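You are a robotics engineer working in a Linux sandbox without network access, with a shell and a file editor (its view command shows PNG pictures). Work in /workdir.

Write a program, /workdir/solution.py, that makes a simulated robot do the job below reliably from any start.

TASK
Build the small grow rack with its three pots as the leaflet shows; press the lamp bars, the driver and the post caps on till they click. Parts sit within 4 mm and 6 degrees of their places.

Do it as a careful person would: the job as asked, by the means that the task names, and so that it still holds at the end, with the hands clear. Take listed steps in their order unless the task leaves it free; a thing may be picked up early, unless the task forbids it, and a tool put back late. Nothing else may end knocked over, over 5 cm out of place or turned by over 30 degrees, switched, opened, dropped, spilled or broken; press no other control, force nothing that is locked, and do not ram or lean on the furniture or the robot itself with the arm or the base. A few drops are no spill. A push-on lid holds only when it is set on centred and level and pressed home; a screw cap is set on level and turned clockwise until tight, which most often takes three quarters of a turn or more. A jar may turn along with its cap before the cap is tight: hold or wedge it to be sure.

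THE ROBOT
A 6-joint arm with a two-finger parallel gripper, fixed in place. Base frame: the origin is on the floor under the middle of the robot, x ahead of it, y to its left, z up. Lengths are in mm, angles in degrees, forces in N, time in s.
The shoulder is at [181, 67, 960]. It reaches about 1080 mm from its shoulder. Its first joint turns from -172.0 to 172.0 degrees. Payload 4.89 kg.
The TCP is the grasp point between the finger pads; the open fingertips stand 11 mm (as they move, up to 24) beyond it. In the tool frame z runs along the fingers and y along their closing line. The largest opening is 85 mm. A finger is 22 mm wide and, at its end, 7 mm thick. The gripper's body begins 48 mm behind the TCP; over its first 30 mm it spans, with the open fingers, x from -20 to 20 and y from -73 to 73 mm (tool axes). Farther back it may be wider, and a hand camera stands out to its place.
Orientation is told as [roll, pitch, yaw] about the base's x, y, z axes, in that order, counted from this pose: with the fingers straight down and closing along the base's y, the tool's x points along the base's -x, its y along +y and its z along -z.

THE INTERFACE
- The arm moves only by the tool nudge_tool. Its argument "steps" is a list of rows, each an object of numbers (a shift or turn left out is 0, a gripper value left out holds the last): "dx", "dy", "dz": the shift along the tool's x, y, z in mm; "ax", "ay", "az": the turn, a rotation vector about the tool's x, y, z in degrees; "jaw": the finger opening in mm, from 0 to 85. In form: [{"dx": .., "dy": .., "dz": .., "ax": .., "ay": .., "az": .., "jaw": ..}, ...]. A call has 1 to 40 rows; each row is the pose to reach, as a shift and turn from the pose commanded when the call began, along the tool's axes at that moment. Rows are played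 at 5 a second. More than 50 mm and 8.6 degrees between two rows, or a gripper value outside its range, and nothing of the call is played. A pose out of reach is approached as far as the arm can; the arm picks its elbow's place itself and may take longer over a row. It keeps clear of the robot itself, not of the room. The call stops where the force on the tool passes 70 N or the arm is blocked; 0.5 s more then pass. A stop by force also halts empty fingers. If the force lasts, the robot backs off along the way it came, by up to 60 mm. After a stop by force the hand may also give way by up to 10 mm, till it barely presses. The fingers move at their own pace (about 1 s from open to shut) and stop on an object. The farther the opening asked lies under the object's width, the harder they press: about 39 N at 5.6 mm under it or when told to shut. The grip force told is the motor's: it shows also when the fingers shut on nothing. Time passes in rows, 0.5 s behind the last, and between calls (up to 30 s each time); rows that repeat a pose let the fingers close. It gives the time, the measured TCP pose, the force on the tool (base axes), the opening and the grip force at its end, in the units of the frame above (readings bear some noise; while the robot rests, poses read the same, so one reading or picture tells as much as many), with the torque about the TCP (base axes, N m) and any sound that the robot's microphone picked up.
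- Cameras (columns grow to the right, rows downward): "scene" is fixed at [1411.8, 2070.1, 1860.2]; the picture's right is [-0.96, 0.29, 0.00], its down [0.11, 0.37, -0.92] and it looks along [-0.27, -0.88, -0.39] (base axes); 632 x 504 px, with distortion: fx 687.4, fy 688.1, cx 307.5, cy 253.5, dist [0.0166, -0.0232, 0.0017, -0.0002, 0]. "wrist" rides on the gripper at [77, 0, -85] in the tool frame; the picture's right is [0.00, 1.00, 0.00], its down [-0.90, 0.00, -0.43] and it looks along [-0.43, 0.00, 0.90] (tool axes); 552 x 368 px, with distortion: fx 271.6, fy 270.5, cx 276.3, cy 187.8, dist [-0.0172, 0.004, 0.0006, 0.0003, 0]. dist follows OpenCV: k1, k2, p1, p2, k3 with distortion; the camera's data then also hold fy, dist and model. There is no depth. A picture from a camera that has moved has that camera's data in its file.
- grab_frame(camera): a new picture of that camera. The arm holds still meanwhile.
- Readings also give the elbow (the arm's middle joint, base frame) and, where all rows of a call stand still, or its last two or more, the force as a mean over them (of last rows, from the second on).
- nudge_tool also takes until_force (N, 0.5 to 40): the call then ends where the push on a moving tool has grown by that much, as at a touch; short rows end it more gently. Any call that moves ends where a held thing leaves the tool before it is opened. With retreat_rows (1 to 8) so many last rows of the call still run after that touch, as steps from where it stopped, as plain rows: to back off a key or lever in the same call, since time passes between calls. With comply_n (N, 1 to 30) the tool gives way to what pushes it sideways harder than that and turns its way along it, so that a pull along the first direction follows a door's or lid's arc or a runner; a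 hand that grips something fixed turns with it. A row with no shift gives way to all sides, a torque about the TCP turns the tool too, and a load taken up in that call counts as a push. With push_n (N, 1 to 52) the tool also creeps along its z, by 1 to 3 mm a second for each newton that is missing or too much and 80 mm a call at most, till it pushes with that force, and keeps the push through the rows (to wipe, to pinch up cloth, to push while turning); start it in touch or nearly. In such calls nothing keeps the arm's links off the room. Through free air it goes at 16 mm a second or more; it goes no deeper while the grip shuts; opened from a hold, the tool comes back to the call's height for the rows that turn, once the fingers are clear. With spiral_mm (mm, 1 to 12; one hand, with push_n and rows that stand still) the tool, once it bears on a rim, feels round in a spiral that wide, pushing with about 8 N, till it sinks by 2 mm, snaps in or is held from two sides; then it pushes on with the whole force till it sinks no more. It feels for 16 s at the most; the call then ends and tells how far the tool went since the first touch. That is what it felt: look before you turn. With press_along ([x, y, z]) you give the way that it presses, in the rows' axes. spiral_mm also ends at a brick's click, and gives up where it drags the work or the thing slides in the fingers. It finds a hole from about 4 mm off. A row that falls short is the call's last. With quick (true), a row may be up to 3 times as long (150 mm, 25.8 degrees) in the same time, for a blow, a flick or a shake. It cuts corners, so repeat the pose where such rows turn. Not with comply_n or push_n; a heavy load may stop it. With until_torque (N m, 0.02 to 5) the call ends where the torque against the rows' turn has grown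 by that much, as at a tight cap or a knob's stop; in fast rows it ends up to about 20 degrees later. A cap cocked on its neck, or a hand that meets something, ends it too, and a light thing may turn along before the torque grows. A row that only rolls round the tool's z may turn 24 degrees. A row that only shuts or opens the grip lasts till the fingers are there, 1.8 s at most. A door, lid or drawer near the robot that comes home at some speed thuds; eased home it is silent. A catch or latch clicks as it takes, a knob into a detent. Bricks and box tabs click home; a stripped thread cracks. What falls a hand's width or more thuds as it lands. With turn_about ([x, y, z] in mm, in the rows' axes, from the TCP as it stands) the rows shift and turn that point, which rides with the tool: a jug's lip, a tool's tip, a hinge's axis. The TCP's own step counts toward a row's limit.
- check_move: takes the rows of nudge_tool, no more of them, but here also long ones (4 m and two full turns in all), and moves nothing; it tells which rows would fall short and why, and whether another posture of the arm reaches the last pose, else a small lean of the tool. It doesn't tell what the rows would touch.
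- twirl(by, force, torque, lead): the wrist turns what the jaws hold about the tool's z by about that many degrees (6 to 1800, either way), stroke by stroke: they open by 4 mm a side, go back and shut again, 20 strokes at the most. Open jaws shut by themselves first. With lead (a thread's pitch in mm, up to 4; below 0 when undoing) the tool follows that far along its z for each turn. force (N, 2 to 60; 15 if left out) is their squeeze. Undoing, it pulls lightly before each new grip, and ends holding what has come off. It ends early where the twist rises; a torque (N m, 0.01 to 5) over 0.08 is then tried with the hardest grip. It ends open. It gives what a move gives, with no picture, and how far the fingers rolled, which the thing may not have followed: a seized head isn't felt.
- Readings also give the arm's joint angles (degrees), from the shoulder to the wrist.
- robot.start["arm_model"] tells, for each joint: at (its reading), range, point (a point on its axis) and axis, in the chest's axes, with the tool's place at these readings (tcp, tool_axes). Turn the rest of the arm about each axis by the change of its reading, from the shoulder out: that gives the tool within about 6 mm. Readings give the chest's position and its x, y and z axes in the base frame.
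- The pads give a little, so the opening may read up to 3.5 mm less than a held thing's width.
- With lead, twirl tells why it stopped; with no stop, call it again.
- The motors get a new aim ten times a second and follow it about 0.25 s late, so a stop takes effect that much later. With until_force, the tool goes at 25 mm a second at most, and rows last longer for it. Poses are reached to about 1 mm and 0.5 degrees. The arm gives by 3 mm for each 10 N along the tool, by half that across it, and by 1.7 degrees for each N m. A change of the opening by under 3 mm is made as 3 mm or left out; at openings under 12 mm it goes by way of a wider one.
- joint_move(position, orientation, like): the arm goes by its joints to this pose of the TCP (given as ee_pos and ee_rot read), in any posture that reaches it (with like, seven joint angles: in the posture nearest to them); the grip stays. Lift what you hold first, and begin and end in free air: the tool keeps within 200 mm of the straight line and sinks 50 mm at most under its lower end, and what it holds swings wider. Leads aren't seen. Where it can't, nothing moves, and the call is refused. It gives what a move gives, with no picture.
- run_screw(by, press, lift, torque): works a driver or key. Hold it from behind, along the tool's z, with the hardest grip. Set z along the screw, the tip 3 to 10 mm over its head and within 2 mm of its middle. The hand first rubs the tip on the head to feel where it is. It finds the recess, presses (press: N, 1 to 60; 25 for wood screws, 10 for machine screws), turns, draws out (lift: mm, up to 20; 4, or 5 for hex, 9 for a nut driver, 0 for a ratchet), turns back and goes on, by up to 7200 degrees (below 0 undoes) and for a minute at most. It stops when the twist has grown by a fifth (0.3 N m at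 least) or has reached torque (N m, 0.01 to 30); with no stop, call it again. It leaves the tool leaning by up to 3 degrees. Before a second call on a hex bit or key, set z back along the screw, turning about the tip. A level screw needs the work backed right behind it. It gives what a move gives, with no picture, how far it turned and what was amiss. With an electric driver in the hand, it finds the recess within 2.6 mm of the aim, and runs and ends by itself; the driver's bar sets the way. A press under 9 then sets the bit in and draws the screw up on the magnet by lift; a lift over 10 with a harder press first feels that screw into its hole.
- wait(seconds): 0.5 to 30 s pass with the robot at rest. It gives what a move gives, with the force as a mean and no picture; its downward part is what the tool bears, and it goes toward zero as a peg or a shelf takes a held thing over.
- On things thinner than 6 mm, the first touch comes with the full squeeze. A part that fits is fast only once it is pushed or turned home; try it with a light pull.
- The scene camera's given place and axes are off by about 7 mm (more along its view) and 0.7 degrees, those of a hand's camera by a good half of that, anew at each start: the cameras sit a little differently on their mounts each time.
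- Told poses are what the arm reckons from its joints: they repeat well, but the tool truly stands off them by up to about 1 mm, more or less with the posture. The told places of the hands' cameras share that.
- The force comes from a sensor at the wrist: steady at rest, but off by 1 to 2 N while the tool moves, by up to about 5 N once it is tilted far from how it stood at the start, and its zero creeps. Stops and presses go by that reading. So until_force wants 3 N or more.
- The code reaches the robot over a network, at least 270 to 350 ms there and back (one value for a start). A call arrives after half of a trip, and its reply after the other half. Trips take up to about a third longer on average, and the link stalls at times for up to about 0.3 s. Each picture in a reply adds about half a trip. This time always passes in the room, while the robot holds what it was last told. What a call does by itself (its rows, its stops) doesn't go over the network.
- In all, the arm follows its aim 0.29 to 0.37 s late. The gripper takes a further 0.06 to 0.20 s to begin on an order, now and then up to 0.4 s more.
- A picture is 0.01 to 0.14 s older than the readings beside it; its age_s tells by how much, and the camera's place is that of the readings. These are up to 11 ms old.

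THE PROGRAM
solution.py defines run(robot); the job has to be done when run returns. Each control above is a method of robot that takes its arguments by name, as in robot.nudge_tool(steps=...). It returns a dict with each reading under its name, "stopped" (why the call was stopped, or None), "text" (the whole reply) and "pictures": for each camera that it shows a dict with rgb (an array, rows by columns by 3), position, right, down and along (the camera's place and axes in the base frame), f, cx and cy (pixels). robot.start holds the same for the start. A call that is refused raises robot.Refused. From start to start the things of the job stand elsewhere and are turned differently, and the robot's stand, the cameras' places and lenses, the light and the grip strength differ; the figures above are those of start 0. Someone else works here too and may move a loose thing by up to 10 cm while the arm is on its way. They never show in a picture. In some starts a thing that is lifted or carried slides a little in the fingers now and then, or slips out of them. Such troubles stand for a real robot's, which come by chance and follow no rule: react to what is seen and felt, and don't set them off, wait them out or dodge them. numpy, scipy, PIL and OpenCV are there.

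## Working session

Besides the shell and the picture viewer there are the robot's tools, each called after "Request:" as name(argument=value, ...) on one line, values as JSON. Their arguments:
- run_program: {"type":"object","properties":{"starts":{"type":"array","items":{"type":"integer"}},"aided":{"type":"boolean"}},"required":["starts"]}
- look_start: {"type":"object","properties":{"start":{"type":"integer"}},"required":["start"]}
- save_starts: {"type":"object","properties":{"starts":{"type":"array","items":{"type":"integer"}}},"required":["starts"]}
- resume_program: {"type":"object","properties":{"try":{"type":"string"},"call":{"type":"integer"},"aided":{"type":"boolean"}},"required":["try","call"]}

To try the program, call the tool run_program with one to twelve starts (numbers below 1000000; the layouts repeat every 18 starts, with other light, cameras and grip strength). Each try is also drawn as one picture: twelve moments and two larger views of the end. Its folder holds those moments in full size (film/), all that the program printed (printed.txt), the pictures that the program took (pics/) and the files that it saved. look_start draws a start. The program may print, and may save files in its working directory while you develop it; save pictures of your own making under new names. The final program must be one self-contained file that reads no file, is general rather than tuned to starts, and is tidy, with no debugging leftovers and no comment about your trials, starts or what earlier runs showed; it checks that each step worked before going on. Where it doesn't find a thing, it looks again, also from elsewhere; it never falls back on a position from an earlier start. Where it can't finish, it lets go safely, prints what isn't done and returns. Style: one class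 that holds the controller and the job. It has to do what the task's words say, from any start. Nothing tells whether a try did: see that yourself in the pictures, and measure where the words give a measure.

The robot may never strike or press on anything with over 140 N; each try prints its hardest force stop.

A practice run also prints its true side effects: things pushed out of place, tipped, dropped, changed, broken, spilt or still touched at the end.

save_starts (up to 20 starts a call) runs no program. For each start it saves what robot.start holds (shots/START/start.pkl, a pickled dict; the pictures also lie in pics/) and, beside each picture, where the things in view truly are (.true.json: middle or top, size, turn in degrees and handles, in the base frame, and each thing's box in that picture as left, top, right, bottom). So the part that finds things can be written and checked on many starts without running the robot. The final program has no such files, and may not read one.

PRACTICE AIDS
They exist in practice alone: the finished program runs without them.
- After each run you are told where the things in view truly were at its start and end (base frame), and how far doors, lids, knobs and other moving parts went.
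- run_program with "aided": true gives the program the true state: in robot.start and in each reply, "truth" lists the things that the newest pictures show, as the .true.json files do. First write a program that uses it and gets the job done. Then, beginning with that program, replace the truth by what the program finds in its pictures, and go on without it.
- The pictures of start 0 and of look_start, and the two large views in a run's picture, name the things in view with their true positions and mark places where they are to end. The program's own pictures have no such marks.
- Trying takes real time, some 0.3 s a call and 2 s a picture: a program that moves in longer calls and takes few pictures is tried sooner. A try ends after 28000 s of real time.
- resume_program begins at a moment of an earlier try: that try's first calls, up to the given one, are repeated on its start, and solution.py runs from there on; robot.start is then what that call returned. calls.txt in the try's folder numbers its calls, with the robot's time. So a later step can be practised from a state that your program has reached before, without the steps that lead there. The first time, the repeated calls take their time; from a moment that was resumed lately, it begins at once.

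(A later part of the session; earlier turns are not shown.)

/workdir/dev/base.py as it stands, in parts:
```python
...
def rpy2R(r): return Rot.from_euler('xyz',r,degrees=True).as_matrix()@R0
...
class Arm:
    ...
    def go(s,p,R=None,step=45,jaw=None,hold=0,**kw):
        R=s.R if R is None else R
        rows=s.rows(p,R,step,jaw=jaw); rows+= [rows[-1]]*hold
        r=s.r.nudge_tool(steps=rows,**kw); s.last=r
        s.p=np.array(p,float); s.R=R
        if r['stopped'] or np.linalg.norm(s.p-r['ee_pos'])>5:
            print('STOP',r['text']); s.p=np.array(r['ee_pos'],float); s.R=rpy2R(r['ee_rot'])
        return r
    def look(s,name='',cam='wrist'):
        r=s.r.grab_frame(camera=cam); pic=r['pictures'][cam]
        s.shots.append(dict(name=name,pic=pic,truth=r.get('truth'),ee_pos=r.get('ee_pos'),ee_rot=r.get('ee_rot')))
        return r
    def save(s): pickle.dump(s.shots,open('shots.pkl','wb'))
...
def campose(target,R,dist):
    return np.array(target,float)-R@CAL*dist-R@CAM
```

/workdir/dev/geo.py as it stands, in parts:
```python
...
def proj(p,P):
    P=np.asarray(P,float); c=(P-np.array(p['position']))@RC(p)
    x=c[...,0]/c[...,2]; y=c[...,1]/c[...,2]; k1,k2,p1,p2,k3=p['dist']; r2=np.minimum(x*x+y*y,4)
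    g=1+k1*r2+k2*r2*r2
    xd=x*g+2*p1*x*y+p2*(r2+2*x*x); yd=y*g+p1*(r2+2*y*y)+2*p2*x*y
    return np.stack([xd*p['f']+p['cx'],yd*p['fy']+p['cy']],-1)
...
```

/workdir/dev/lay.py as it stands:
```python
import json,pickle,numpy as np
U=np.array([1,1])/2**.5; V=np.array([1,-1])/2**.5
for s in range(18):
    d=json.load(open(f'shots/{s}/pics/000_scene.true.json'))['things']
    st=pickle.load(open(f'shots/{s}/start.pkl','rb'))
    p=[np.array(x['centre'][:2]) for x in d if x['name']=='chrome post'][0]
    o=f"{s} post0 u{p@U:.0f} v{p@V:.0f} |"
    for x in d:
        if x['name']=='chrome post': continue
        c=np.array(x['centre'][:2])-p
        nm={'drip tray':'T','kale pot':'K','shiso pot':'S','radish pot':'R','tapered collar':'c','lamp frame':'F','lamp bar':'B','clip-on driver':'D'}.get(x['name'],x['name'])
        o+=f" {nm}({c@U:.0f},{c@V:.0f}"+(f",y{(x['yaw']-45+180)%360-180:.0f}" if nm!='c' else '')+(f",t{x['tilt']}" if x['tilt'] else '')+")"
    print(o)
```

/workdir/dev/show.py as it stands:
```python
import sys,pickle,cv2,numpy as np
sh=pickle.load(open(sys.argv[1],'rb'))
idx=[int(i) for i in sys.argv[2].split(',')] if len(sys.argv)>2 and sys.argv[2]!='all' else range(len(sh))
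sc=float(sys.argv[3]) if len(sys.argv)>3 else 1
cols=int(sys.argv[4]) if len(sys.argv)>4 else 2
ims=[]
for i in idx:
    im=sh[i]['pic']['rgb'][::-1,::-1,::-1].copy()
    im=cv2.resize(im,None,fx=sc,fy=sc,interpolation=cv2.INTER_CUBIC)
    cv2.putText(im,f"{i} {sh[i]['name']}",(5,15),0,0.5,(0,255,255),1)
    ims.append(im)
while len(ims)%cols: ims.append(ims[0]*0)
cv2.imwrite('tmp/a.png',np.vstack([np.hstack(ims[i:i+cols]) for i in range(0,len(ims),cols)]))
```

View /workdir/tmp/a.png

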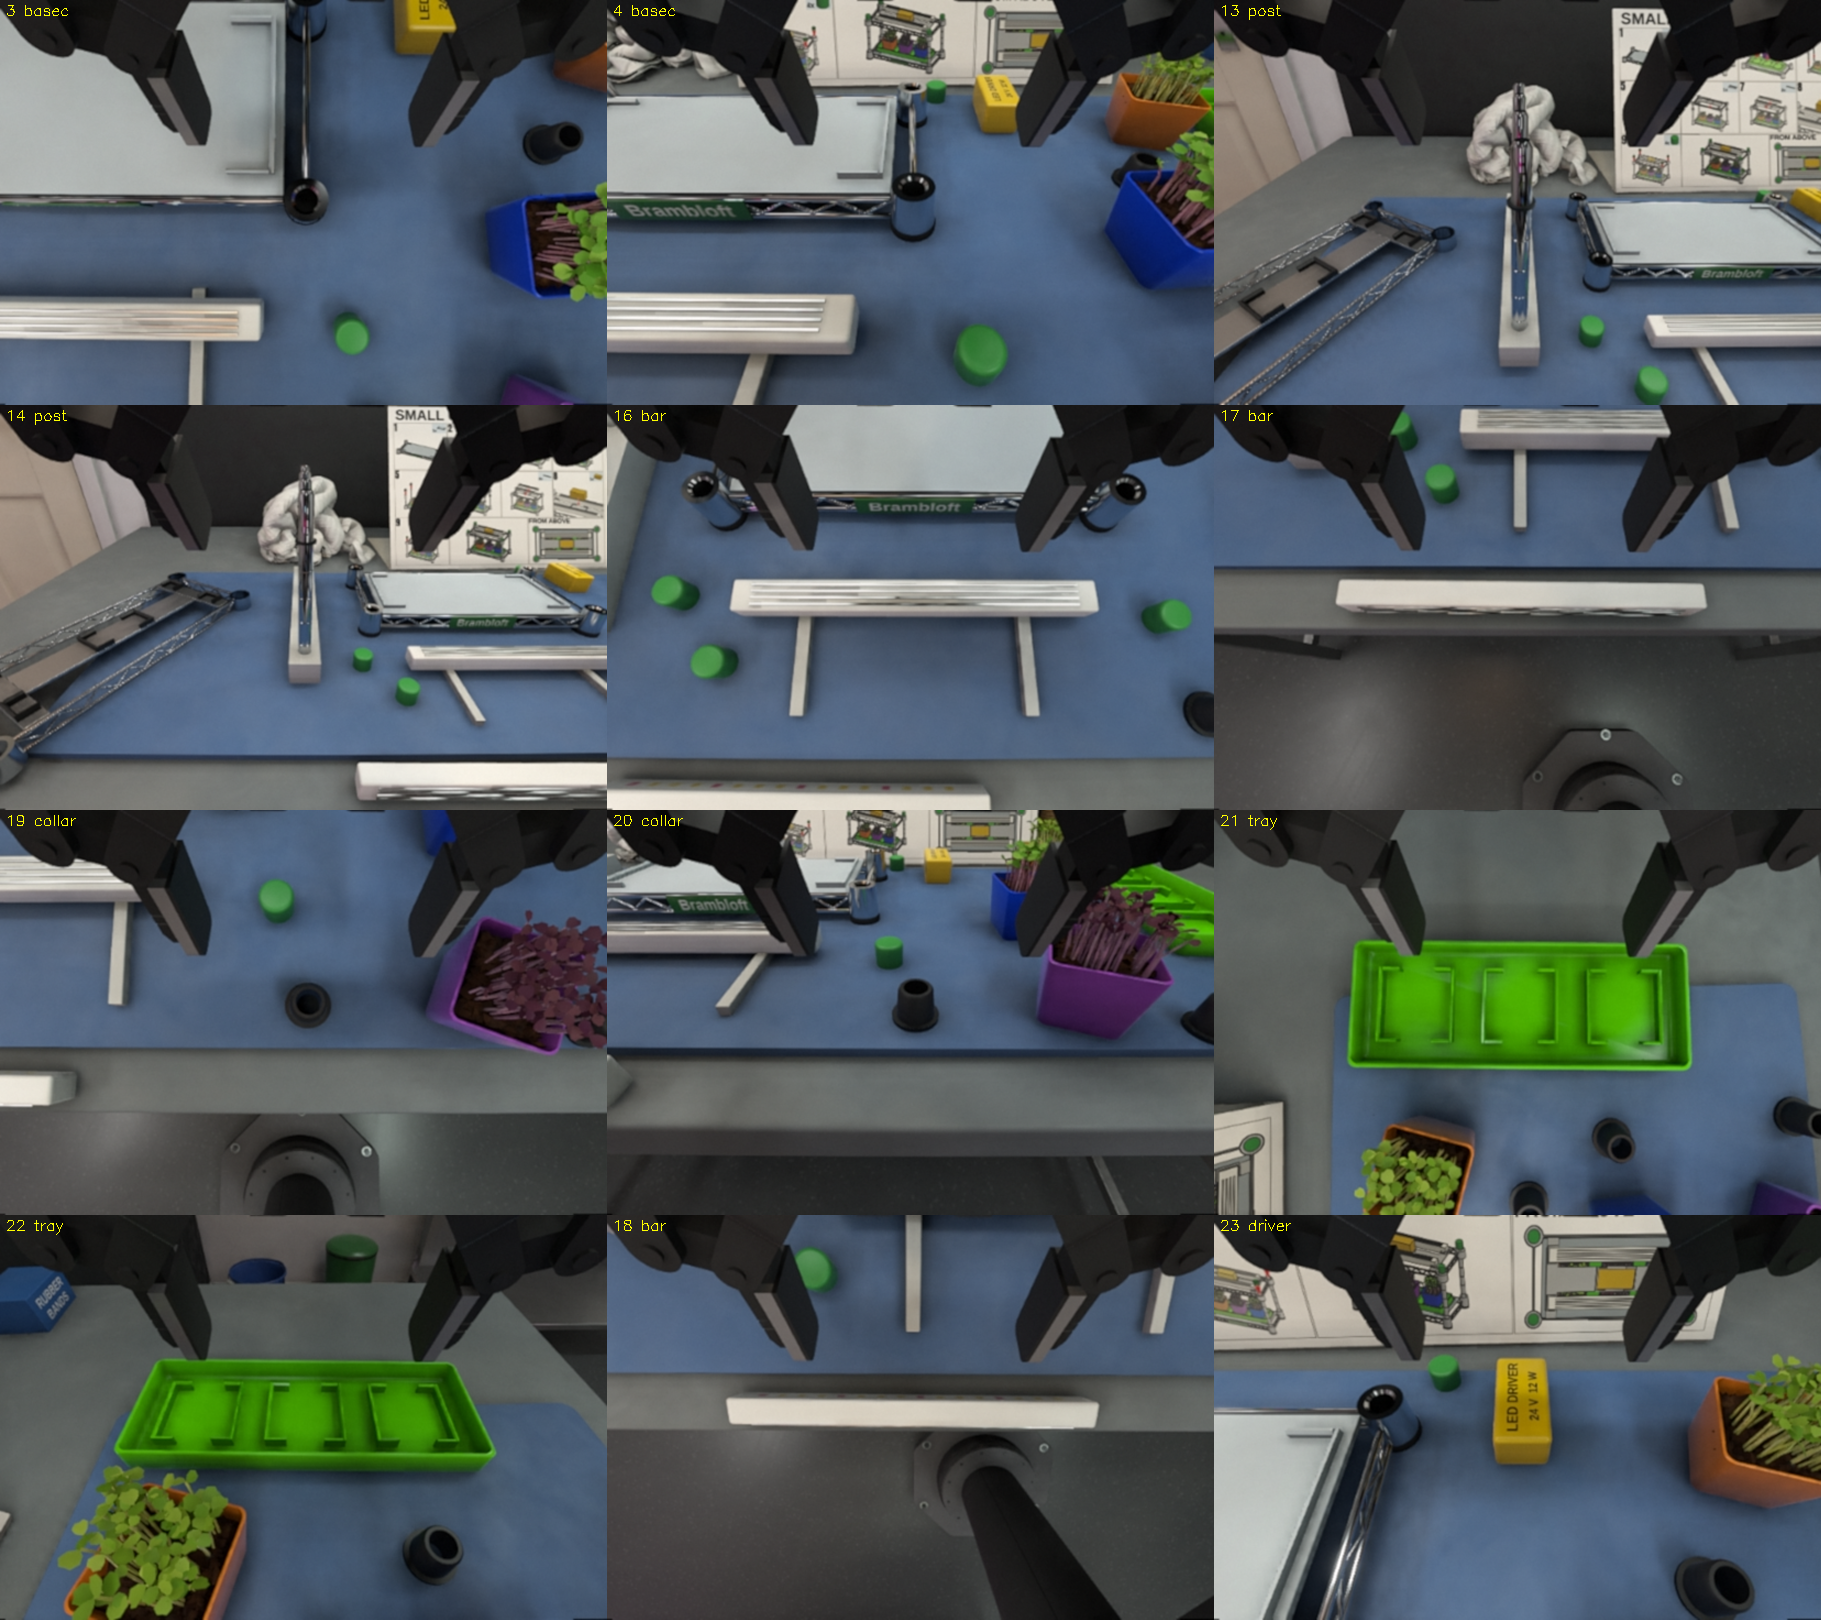

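```bash
cd /workdir; python3 -c "
import sys,json; sys.path.insert(0,'dev')
from geo import *
ims=[]
for s in (1,12,8):
    st=pickle.load(open(f'shots/{s}/start.pkl','rb')); p=st['pictures']['scene']
    d=json.load(open(f'shots/{s}/pics/000_scene.true.json'))['things']
    o=[np.array(x['centre'])*[1,1,0] for x in d if x['name']=='chrome post'][0]
    im=p['rgb'][:,:,::-1].copy()
    for v,z,c in ((-135,740,(0,0,255)),(565,740,(0,0,255)),(565,1400,(0,255,0)),(250,1400,(0,255,255)),(250,1300,(255,0,255))):
        q=proj(p,[o+u*U+v*V+z*Z for u in (-850,450)]).astype(int); cv2.line(im,tuple(q[0]),tuple(q[1]),c,1)
    ims.append(im[:400,:480])
cv2.imwrite('tmp/a.png',np.hstack(ims))
"
```

```text
(no output)
```

View /workdir/tmp/a.png

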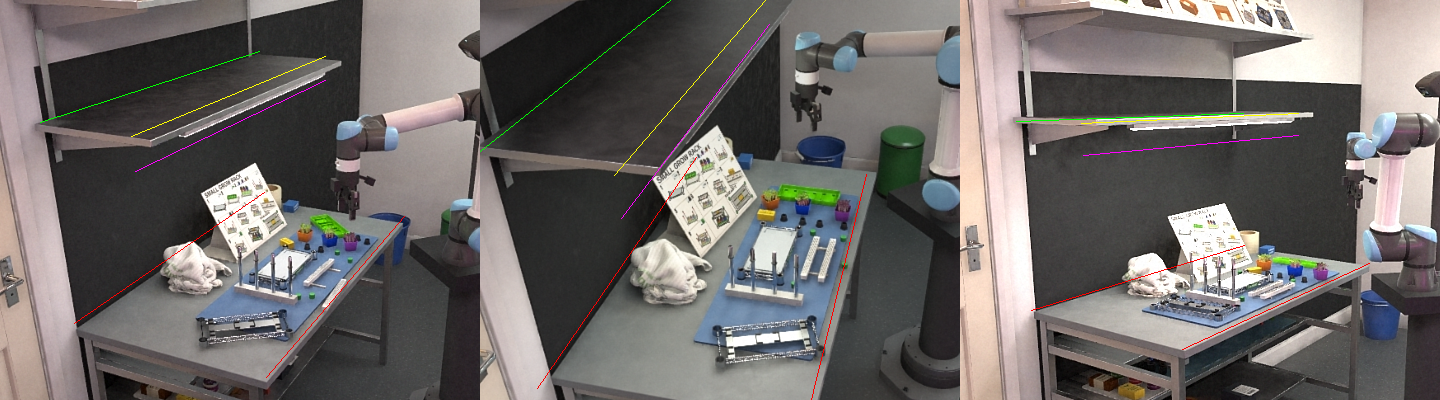

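```bash
cd /workdir
cat >> dev/base.py <<'E'
def ik(p,R):
    W=np.array(p,float)-242*R[:,2]-[60,0,960]; rho=np.hypot(W[0],W[1])
    q1=np.arctan2(W[1],W[0])-np.arcsin(min(1,134/rho)); e=np.array([np.cos(q1),np.sin(q1),0]); n=np.array([-e[1],e[0],0])
    a=np.cross(R[:,2],n); a/=np.linalg.norm(a)
    X=W-100*a; D=np.hypot(X@e,X[2])
    q7=np.degrees(np.arctan2(-a@R[:,1],-a@R[:,0]))
    return np.degrees(q1),D,q7
E
cat dev/base.py > solution.py; cat >> solution.py <<'E'
def run(robot):
    a=Arm(robot)
    tr=robot.start['truth']
    o=[np.array(x['centre'])*[1,1,0] for x in tr if x['name']=='chrome post'][0]
    P=lambda u,v,z:o+u*U+v*V+z*Z
    def view(name,t,pitch,yaw,d):
        while True:
            R=rpy2R([0,pitch,yaw]); p=campose(t,R,d)
            if ik(p,R)[1]<805 or pitch<-40: break
            pitch-=3
        top=max(a.p[2],p[2],975)
        if a.p[2]<top-1: a.go([a.p[0],a.p[1],top])
        if p[2]<top-1: a.go([p[0],p[1],top],R)
        r=a.go(p,R,hold=2); a.look(name)
        a.shots[-1]['q']=r['joint angles']; a.shots[-1]['o']=o; a.shots[-1]['all']=tr
    for az in (-70,-45,-20,5):
        a.go([480*np.cos(np.radians(az)),480*np.sin(np.radians(az)),1040],rpy2R([0,-22,az]),hold=2); a.look('sweep')
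    for u in (200,0,-220,-440,-640):
        view('survey',P(u,40,748),8,-45,360)
    for yaw,pitch,d in ((-130,5,290),(-45,10,220),(40,5,290),(-45,-15,300)):
        view('base',P(-217,133,775),pitch,yaw,d)
    for t in tr:
        c=np.array(t['centre'])
        if t['name']=='lamp frame': view('frame',c,5,-20,290)
    for t in tr:
        c=np.array(t['centre'])
        if t['name']=='lamp bar': view('bar',c,5,-45,220)
    for t in tr:
        c=np.array(t['centre'])
        if 'pot' in t['name'] or 'tray' in t['name']: view(t['name'],c,0,-45,230)
    a.save()
E
```

```text
(no output)
```

Request:
run_program(starts=[0,1,2,3,4,5,6,7,8], aided=true)

```text
start 0: the program ran to its end; ended at 101 s after 63 calls; force stops 0; side effects: none; picture: runs/006_start0/film.png
truly, at the start (base frame, mm): drip tray middle [437.0, -655.0, 756.0], turned -125.0 degrees; kale pot middle [622.0, -573.0, 780.0], turned -138.0 degrees; shiso pot middle [495.0, -445.0, 780.0], turned -135.0 degrees; radish pot middle [453.0, -393.0, 780.0], turned -44.0 degrees; chrome post middle [852.0, -95.0, 835.0], turned -135.0 degrees; tapered collar middle [479.0, -337.0, 758.0], turned 85.0 degrees; chrome post middle [898.0, -141.0, 835.0], turned -135.0 degrees; tapered collar middle [560.0, -402.0, 758.0], turned -135.0 degrees; chrome post middle [944.0, -187.0, 835.0], turned -135.0 degrees; tapered collar middle [616.0, -442.0, 758.0], turned 63.0 degrees; chrome post middle [990.0, -233.0, 835.0], turned -135.0 degrees; tapered collar middle [518.0, -508.0, 758.0], turned -110.0 degrees; lamp frame middle [1059.0, -30.0, 760.0], turned 71.0 degrees; lamp bar middle [700.0, -247.0, 763.0], turned -135.0 degrees; lamp bar middle [671.0, -127.0, 754.0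], turned 53.0 degrees; clip-on driver middle [693.0, -537.0, 762.0], turned -45.0 degrees
truly, at the end (base frame, mm): drip tray middle [437.0, -655.0, 756.0], turned -125.0 degrees; kale pot middle [622.0, -573.0, 780.0], turned -138.0 degrees; shiso pot middle [495.0, -445.0, 780.0], turned -135.0 degrees; radish pot middle [453.0, -393.0, 780.0], turned -44.0 degrees; chrome post middle [852.0, -95.0, 835.0], turned -135.0 degrees; tapered collar middle [479.0, -337.0, 758.0], turned 85.0 degrees; chrome post middle [898.0, -141.0, 835.0], turned -135.0 degrees; tapered collar middle [560.0, -402.0, 758.0], turned -135.0 degrees; chrome post middle [944.0, -187.0, 835.0], turned -135.0 degrees; tapered collar middle [616.0, -442.0, 758.0], turned 63.0 degrees; chrome post middle [990.0, -233.0, 835.0], turned -135.0 degrees; tapered collar middle [518.0, -508.0, 758.0], turned -110.0 degrees; lamp frame middle [1059.0, -30.0, 760.0], turned 71.0 degrees; lamp bar middle [700.0, -247.0, 763.0], turned -135.0 degrees; lamp bar middle [671.0, -127.0, 754.0], turned 53.0 degrees; clip-on driver middle [693.0, -537.0, 762.0], turned -45.0 degrees
STOP t: 15.7
ee_pos: [940.3, 93.5, 1039.5]
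ee_rot: [0.0, -7.4, -44.4]
wrist_force: [0.4, 0.5, -0.6]
torque: [-0.09, 0.06, -0.01]
width: 85.3
gripper_force: 0.0
joint angles: [-1.3, 65.9, 0.0, 3.8, 75.1, 95.0, 42.9]
elbow: [447.9, -2.0, 1134.1]
out of reach, approached as far as the arm can: row 11 (row 11: joint 3 at its end (1 is at the shoulder); short by 6.0 mm and 1.0 degrees)
joints allow a turn about the tool's z of: [130.0, -210.0]
chest position: [0.0, 0.2, 960.0]
chest axes: [[1.0, 0.0, -0.0001], [0.0, 1.0, 0.0], [0.0001, 0.0, 1.0]]

start 1: the program ran to its end; ended at 96 s after 62 calls; force stops 0; side effects: none; picture: runs/006_start1/film.png
truly, at the start (base frame, mm): drip tray middle [376.0, -544.0, 758.0], turned 93.0 degrees; kale pot middle [516.0, -467.0, 780.0], turned -138.0 degrees; shiso pot middle [378.0, -320.0, 780.0], turned -12.0 degrees; radish pot middle [439.0, -385.0, 780.0], turned 98.0 degrees; chrome post middle [746.0, 11.0, 835.0], turned -135.0 degrees; tapered collar middle [312.0, -388.0, 758.0], turned 126.0 degrees; chrome post middle [792.0, -35.0, 835.0], turned -135.0 degrees; tapered collar middle [290.0, -344.0, 758.0], turned -47.0 degrees; chrome post middle [838.0, -81.0, 835.0], turned -135.0 degrees; tapered collar middle [496.0, -338.0, 758.0], turned -135.0 degrees; chrome post middle [884.0, -127.0, 835.0], turned -135.0 degrees; tapered collar middle [539.0, -380.0, 758.0], turned -135.0 degrees; lamp frame middle [943.0, 129.0, 760.0], turned 171.0 degrees; lamp bar middle [578.0, -144.0, 763.0], turned 42.0 degrees; lamp bar middle [581.0, 10.0, 748.0], turned 49.0 degrees; clip-on driver middle [608.0, -430.0, 762.0], turned -70.0 degrees
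truly, at the end (base frame, mm): drip tray middle [376.0, -544.0, 758.0], turned 93.0 degrees; kale pot middle [516.0, -467.0, 780.0], turned -138.0 degrees; shiso pot middle [378.0, -320.0, 780.0], turned -12.0 degrees; radish pot middle [439.0, -385.0, 780.0], turned 98.0 degrees; chrome post middle [746.0, 11.0, 835.0], turned -135.0 degrees; tapered collar middle [312.0, -388.0, 758.0], turned 126.0 degrees; chrome post middle [792.0, -35.0, 835.0], turned -135.0 degrees; tapered collar middle [290.0, -344.0, 758.0], turned -47.0 degrees; chrome post middle [838.0, -81.0, 835.0], turned -135.0 degrees; tapered collar middle [496.0, -338.0, 758.0], turned -135.0 degrees; chrome post middle [884.0, -127.0, 835.0], turned -135.0 degrees; tapered collar middle [539.0, -380.0, 758.0], turned -135.0 degrees; lamp frame middle [943.0, 129.0, 760.0], turned 171.0 degrees; lamp bar middle [578.0, -144.0, 763.0], turned 42.0 degrees; lamp bar middle [581.0, 10.0, 748.0], turned 49.0 degrees; clip-on driver middle [608.0, -430.0, 762.0], turned -70.0 degrees

start 2: the program ran to its end; ended at 104 s after 62 calls; force stops 0; side effects: none; picture: runs/006_start2/film.png
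truly, at the start (base frame, mm): drip tray middle [276.0, -690.0, 756.0], turned -31.0 degrees; kale pot middle [443.0, -634.0, 780.0], turned 136.0 degrees; shiso pot middle [327.0, -499.0, 780.0], turned 55.0 degrees; radish pot middle [382.0, -544.0, 780.0], turned -132.0 degrees; chrome post middle [675.0, -131.0, 835.0], turned -135.0 degrees; tapered collar middle [274.0, -543.0, 758.0], turned 137.0 degrees; chrome post middle [721.0, -177.0, 835.0], turned -135.0 degrees; tapered collar middle [396.0, -380.0, 758.0], turned 136.0 degrees; chrome post middle [767.0, -223.0, 835.0], turned -135.0 degrees; tapered collar middle [219.0, -499.0, 758.0], turned -63.0 degrees; chrome post middle [813.0, -269.0, 835.0], turned -135.0 degrees; tapered collar middle [468.0, -522.0, 758.0], turned -135.0 degrees; lamp frame middle [890.0, -44.0, 760.0], turned 172.0 degrees; lamp bar middle [523.0, -283.0, 763.0], turned -135.0 degrees; lamp bar middle [458.0, -170.0, 750.0], turned 50.0 degrees; clip-on driver middle [516.0, -573.0, 762.0], turned -45.0 degrees
truly, at the end (base frame, mm): drip tray middle [276.0, -690.0, 756.0], turned -31.0 degrees; kale pot middle [443.0, -634.0, 780.0], turned 136.0 degrees; shiso pot middle [327.0, -499.0, 780.0], turned 55.0 degrees; radish pot middle [382.0, -544.0, 780.0], turned -132.0 degrees; chrome post middle [675.0, -131.0, 835.0], turned -135.0 degrees; tapered collar middle [274.0, -543.0, 758.0], turned 137.0 degrees; chrome post middle [721.0, -177.0, 835.0], turned -135.0 degrees; tapered collar middle [396.0, -380.0, 758.0], turned 136.0 degrees; chrome post middle [767.0, -223.0, 835.0], turned -135.0 degrees; tapered collar middle [219.0, -499.0, 758.0], turned -63.0 degrees; chrome post middle [813.0, -269.0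, 835.0], turned -135.0 degrees; tapered collar middle [468.0, -522.0, 758.0], turned -135.0 degrees; lamp frame middle [890.0, -44.0, 760.0], turned 172.0 degrees; lamp bar middle [523.0, -283.0, 763.0], turned -135.0 degrees; lamp bar middle [458.0, -170.0, 750.0], turned 50.0 degrees; clip-on driver middle [516.0, -573.0, 762.0], turned -45.0 degrees

start 3: the program ran to its end; ended at 99 s after 62 calls; force stops 0; side effects: none; picture: runs/006_start3/film.png
truly, at the start (base frame, mm): drip tray middle [363.0, -557.0, 756.0], turned -36.0 degrees; kale pot middle [528.0, -507.0, 780.0], turned 86.0 degrees; shiso pot middle [309.0, -366.0, 780.0], turned 159.0 degrees; radish pot middle [452.0, -385.0, 780.0], turned -137.0 degrees; chrome post middle [746.0, 11.0, 835.0], turned -135.0 degrees; tapered collar middle [412.0, -253.0, 758.0], turned -135.0 degrees; chrome post middle [792.0, -35.0, 835.0], turned -135.0 degrees; tapered collar middle [445.0, -223.0, 758.0], turned 59.0 degrees; chrome post middle [838.0, -81.0, 835.0], turned -135.0 degrees; tapered collar middle [496.0, -338.0, 758.0], turned -135.0 degrees; chrome post middle [884.0, -127.0, 835.0], turned -135.0 degrees; tapered collar middle [385.0, -347.0, 758.0], turned 24.0 degrees; lamp frame middle [940.0, 119.0, 760.0], turned 13.0 degrees; lamp bar middle [594.0, -141.0, 763.0], turned -135.0 degrees; lamp bar middle [555.0, -103.0, 763.0], turned -135.0 degrees; clip-on driver middle [573.0, -421.0, 762.0], turned 30.0 degrees
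truly, at the end (base frame, mm): drip tray middle [363.0, -557.0, 756.0], turned -36.0 degrees; kale pot middle [528.0, -507.0, 780.0], turned 86.0 degrees; shiso pot middle [309.0, -366.0, 780.0], turned 159.0 degrees; radish pot middle [452.0, -385.0, 780.0], turned -137.0 degrees; chrome post middle [746.0, 11.0, 835.0], turned -135.0 degrees; tapered collar middle [412.0, -253.0, 758.0], turned -135.0 degrees; chrome post middle [792.0, -35.0, 835.0], turned -135.0 degrees; tapered collar middle [445.0, -223.0, 758.0], turned 59.0 degrees; chrome post middle [838.0, -81.0, 835.0], turned -135.0 degrees; tapered collar middle [496.0, -338.0, 758.0], turned -135.0 degrees; chrome post middle [884.0, -127.0, 835.0], turned -135.0 degrees; tapered collar middle [385.0, -347.0, 758.0], turned 24.0 degrees; lamp frame middle [940.0, 119.0, 760.0], turned 13.0 degrees; lamp bar middle [594.0, -141.0, 763.0], turned -135.0 degrees; lamp bar middle [555.0, -103.0, 763.0], turned -135.0 degrees; clip-on driver middle [573.0, -421.0, 762.0], turned 30.0 degrees

start 4: the program ran to its end; ended at 100 s after 63 calls; force stops 0; side effects: none; picture: runs/006_start4/film.png
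truly, at the start (base frame, mm): drip tray middle [464.0, -673.0, 758.0], turned 105.0 degrees; kale pot middle [587.0, -608.0, 780.0], turned -138.0 degrees; shiso pot middle [436.0, -470.0, 780.0], turned 40.0 degrees; radish pot middle [538.0, -547.0, 780.0], turned 106.0 degrees; chrome post middle [817.0, -131.0, 835.0], turned -135.0 degrees; tapered collar middle [482.0, -395.0, 758.0], turned -135.0 degrees; chrome post middle [863.0, -177.0, 835.0], turned -135.0 degrees; tapered collar middle [538.0, -433.0, 758.0], turned 55.0 degrees; chrome post middle [909.0, -223.0, 835.0], turned -135.0 degrees; tapered collar middle [567.0, -479.0, 758.0], turned -135.0 degrees; chrome post middle [955.0, -269.0, 835.0], turned -135.0 degrees; tapered collar middle [610.0, -522.0, 758.0], turned -135.0 degrees; lamp frame middle [1022.0, -22.0, 760.0], turned 134.0 degrees; lamp bar middle [665.0, -283.0, 763.0], turned -135.0 degrees; lamp bar middle [626.0, -244.0, 763.0], turned -135.0 degrees; clip-on driver middle [658.0, -573.0, 762.0], turned -45.0 degrees
truly, at the end (base frame, mm): drip tray middle [464.0, -673.0, 758.0], turned 105.0 degrees; kale pot middle [587.0, -608.0, 780.0], turned -138.0 degrees; shiso pot middle [436.0, -470.0, 780.0], turned 40.0 degrees; radish pot middle [538.0, -547.0, 780.0], turned 106.0 degrees; chrome post middle [817.0, -131.0, 835.0], turned -135.0 degrees; tapered collar middle [482.0, -395.0, 758.0], turned -135.0 degrees; chrome post middle [863.0, -177.0, 835.0], turned -135.0 degrees; tapered collar middle [538.0, -433.0, 758.0], turned 55.0 degrees; chrome post middle [909.0, -223.0, 835.0], turned -135.0 degrees; tapered collar middle [567.0, -479.0, 758.0], turned -135.0 degrees; chrome post middle [955.0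, -269.0, 835.0], turned -135.0 degrees; tapered collar middle [610.0, -522.0, 758.0], turned -135.0 degrees; lamp frame middle [1022.0, -22.0, 760.0], turned 134.0 degrees; lamp bar middle [665.0, -283.0, 763.0], turned -135.0 degrees; lamp bar middle [626.0, -244.0, 763.0], turned -135.0 degrees; clip-on driver middle [658.0, -573.0, 762.0], turned -45.0 degrees

start 5: the program ran to its end; ended at 100 s after 62 calls; force stops 0; side effects: none; picture: runs/006_start5/film.png
truly, at the start (base frame, mm): drip tray middle [340.0, -549.0, 756.0], turned -21.0 degrees; kale pot middle [532.0, -487.0, 780.0], turned 178.0 degrees; shiso pot middle [389.0, -339.0, 780.0], turned -135.0 degrees; radish pot middle [453.0, -403.0, 780.0], turned -132.0 degrees; chrome post middle [746.0, 11.0, 835.0], turned -135.0 degrees; tapered collar middle [412.0, -253.0, 758.0], turned -135.0 degrees; chrome post middle [792.0, -35.0, 835.0], turned -135.0 degrees; tapered collar middle [454.0, -296.0, 758.0], turned -135.0 degrees; chrome post middle [838.0, -81.0, 835.0], turned -135.0 degrees; tapered collar middle [496.0, -338.0, 758.0], turned -135.0 degrees; chrome post middle [884.0, -127.0, 835.0], turned -135.0 degrees; tapered collar middle [524.0, -375.0, 758.0], turned -70.0 degrees; lamp frame middle [908.0, 98.0, 760.0], turned 47.0 degrees; lamp bar middle [594.0, -141.0, 763.0], turned -135.0 degrees; lamp bar middle [444.0, -114.0, 750.0], turned 46.0 degrees; clip-on driver middle [587.0, -431.0, 762.0], turned -45.0 degrees
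truly, at the end (base frame, mm): drip tray middle [340.0, -549.0, 756.0], turned -21.0 degrees; kale pot middle [532.0, -487.0, 780.0], turned 178.0 degrees; shiso pot middle [389.0, -339.0, 780.0], turned -135.0 degrees; radish pot middle [453.0, -403.0, 780.0], turned -132.0 degrees; chrome post middle [746.0, 11.0, 835.0], turned -135.0 degrees; tapered collar middle [412.0, -253.0, 758.0], turned -135.0 degrees; chrome post middle [792.0, -35.0, 835.0], turned -135.0 degrees; tapered collar middle [454.0, -296.0, 758.0], turned -135.0 degrees; chrome post middle [838.0, -81.0, 835.0], turned -135.0 degrees; tapered collar middle [496.0, -338.0, 758.0], turned -135.0 degrees; chrome post middle [884.0, -127.0, 835.0], turned -135.0 degrees; tapered collar middle [524.0, -375.0, 758.0], turned -70.0 degrees; lamp frame middle [908.0, 98.0, 760.0], turned 47.0 degrees; lamp bar middle [594.0, -141.0, 763.0], turned -135.0 degrees; lamp bar middle [444.0, -114.0, 750.0], turned 46.0 degrees; clip-on driver middle [587.0, -431.0, 762.0], turned -45.0 degrees

start 6: the program ran to its end; ended at 93 s after 62 calls; force stops 0; side effects: none; picture: runs/006_start6/film.png
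truly, at the start (base frame, mm): drip tray middle [263.0, -628.0, 758.0], turned -47.0 degrees; kale pot middle [376.0, -600.0, 780.0], turned -151.0 degrees; shiso pot middle [248.0, -397.0, 780.0], turned -65.0 degrees; radish pot middle [327.0, -472.0, 780.0], turned -41.0 degrees; chrome post middle [640.0, -95.0, 835.0], turned -135.0 degrees; tapered collar middle [311.0, -325.0, 758.0], turned -27.0 degrees; chrome post middle [686.0, -141.0, 835.0], turned -135.0 degrees; tapered collar middle [187.0, -433.0, 758.0], turned -152.0 degrees; chrome post middle [732.0, -187.0, 835.0], turned -135.0 degrees; tapered collar middle [357.0, -531.0, 758.0], turned 29.0 degrees; chrome post middle [778.0, -233.0, 835.0], turned -135.0 degrees; tapered collar middle [286.0, -518.0, 758.0], turned -135.0 degrees; lamp frame middle [816.0, 23.0, 760.0], turned -74.0 degrees; lamp bar middle [488.0, -247.0, 763.0], turned -135.0 degrees; lamp bar middle [454.0, -116.0, 750.0], turned -136.0 degrees; clip-on driver middle [481.0, -537.0, 762.0], turned -45.0 degrees
truly, at the end (base frame, mm): drip tray middle [263.0, -628.0, 758.0], turned -47.0 degrees; kale pot middle [376.0, -600.0, 780.0], turned -151.0 degrees; shiso pot middle [248.0, -397.0, 780.0], turned -65.0 degrees; radish pot middle [327.0, -472.0, 780.0], turned -41.0 degrees; chrome post middle [640.0, -95.0, 835.0], turned -135.0 degrees; tapered collar middle [311.0, -325.0, 758.0], turned -27.0 degrees; chrome post middle [686.0, -141.0, 835.0], turned -135.0 degrees; tapered collar middle [187.0, -433.0, 758.0], turned -152.0 degrees; chrome post middle [732.0, -187.0, 835.0], turned -135.0 degrees; tapered collar middle [357.0, -531.0, 758.0], turned 29.0 degrees; chrome post middle [778.0, -233.0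, 835.0], turned -135.0 degrees; tapered collar middle [286.0, -518.0, 758.0], turned -135.0 degrees; lamp frame middle [816.0, 23.0, 760.0], turned -74.0 degrees; lamp bar middle [488.0, -247.0, 763.0], turned -135.0 degrees; lamp bar middle [454.0, -116.0, 750.0], turned -136.0 degrees; clip-on driver middle [481.0, -537.0, 762.0], turned -45.0 degrees

start 7: the program ran to its end; ended at 98 s after 62 calls; force stops 0; side effects: none; picture: runs/006_start7/film.png
truly, at the start (base frame, mm): drip tray middle [373.0, -700.0, 757.0], turned 52.0 degrees; kale pot middle [544.0, -610.0, 780.0], turned -129.0 degrees; shiso pot middle [389.0, -481.0, 780.0], turned -135.0 degrees; radish pot middle [453.0, -544.0, 780.0], turned -132.0 degrees; chrome post middle [746.0, -131.0, 835.0], turned -135.0 degrees; tapered collar middle [286.0, -559.0, 758.0], turned 37.0 degrees; chrome post middle [792.0, -177.0, 835.0], turned -135.0 degrees; tapered collar middle [348.0, -574.0, 758.0], turned -171.0 degrees; chrome post middle [838.0, -223.0, 835.0], turned -135.0 degrees; tapered collar middle [496.0, -479.0, 758.0], turned -135.0 degrees; chrome post middle [884.0, -269.0, 835.0], turned -135.0 degrees; tapered collar middle [524.0, -518.0, 758.0], turned 81.0 degrees; lamp frame middle [929.0, -30.0, 760.0], turned 151.0 degrees; lamp bar middle [594.0, -283.0, 763.0], turned -135.0 degrees; lamp bar middle [555.0, -244.0, 763.0], turned -135.0 degrees; clip-on driver middle [587.0, -573.0, 762.0], turned -45.0 degrees
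truly, at the end (base frame, mm): drip tray middle [373.0, -700.0, 757.0], turned 52.0 degrees; kale pot middle [544.0, -610.0, 780.0], turned -129.0 degrees; shiso pot middle [389.0, -481.0, 780.0], turned -135.0 degrees; radish pot middle [453.0, -544.0, 780.0], turned -132.0 degrees; chrome post middle [746.0, -131.0, 835.0], turned -135.0 degrees; tapered collar middle [286.0, -559.0, 758.0], turned 37.0 degrees; chrome post middle [792.0, -177.0, 835.0], turned -135.0 degrees; tapered collar middle [348.0, -574.0, 758.0], turned -171.0 degrees; chrome post middle [838.0, -223.0, 835.0], turned -135.0 degrees; tapered collar middle [496.0, -479.0, 758.0], turned -135.0 degrees; chrome post middle [884.0, -269.0, 835.0], turned -135.0 degrees; tapered collar middle [524.0, -518.0, 758.0], turned 81.0 degrees; lamp frame middle [929.0, -30.0, 760.0], turned 151.0 degrees; lamp bar middle [594.0, -283.0, 763.0], turned -135.0 degrees; lamp bar middle [555.0, -244.0, 763.0], turned -135.0 degrees; clip-on driver middle [587.0, -573.0, 762.0], turned -45.0 degrees

start 8: the program ran to its end; ended at 102 s after 62 calls; force stops 0; side effects: none; picture: runs/006_start8/film.png
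truly, at the start (base frame, mm): drip tray middle [363.0, -626.0, 756.0], turned -44.0 degrees; kale pot middle [534.0, -559.0, 780.0], turned 118.0 degrees; shiso pot middle [333.0, -363.0, 780.0], turned -82.0 degrees; radish pot middle [424.0, -436.0, 780.0], turned 33.0 degrees; chrome post middle [746.0, -60.0, 835.0], turned -135.0 degrees; tapered collar middle [412.0, -324.0, 758.0], turned -135.0 degrees; chrome post middle [792.0, -106.0, 835.0], turned -135.0 degrees; tapered collar middle [454.0, -366.0, 758.0], turned -135.0 degrees; chrome post middle [838.0, -152.0, 835.0], turned -135.0 degrees; tapered collar middle [496.0, -409.0, 758.0], turned -135.0 degrees; chrome post middle [884.0, -198.0, 835.0], turned -135.0 degrees; tapered collar middle [539.0, -451.0, 758.0], turned -135.0 degrees; lamp frame middle [889.0, -33.0, 760.0], turned 141.0 degrees; lamp bar middle [594.0, -212.0, 763.0], turned -135.0 degrees; lamp bar middle [555.0, -173.0, 763.0], turned -135.0 degrees; clip-on driver middle [591.0, -485.0, 762.0], turned -155.0 degrees
truly, at the end (base frame, mm): drip tray middle [363.0, -626.0, 756.0], turned -44.0 degrees; kale pot middle [534.0, -559.0, 780.0], turned 118.0 degrees; shiso pot middle [333.0, -363.0, 780.0], turned -82.0 degrees; radish pot middle [424.0, -436.0, 780.0], turned 33.0 degrees; chrome post middle [746.0, -60.0, 835.0], turned -135.0 degrees; tapered collar middle [412.0, -324.0, 758.0], turned -135.0 degrees; chrome post middle [792.0, -106.0, 835.0], turned -135.0 degrees; tapered collar middle [454.0, -366.0, 758.0], turned -135.0 degrees; chrome post middle [838.0, -152.0, 835.0], turned -135.0 degrees; tapered collar middle [496.0, -409.0, 758.0], turned -135.0 degrees; chrome post middle [884.0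, -198.0, 835.0], turned -135.0 degrees; tapered collar middle [539.0, -451.0, 758.0], turned -135.0 degrees; lamp frame middle [889.0, -33.0, 760.0], turned 141.0 degrees; lamp bar middle [594.0, -212.0, 763.0], turned -135.0 degrees; lamp bar middle [555.0, -173.0, 763.0], turned -135.0 degrees; clip-on driver middle [591.0, -485.0, 762.0], turned -155.0 degrees
```

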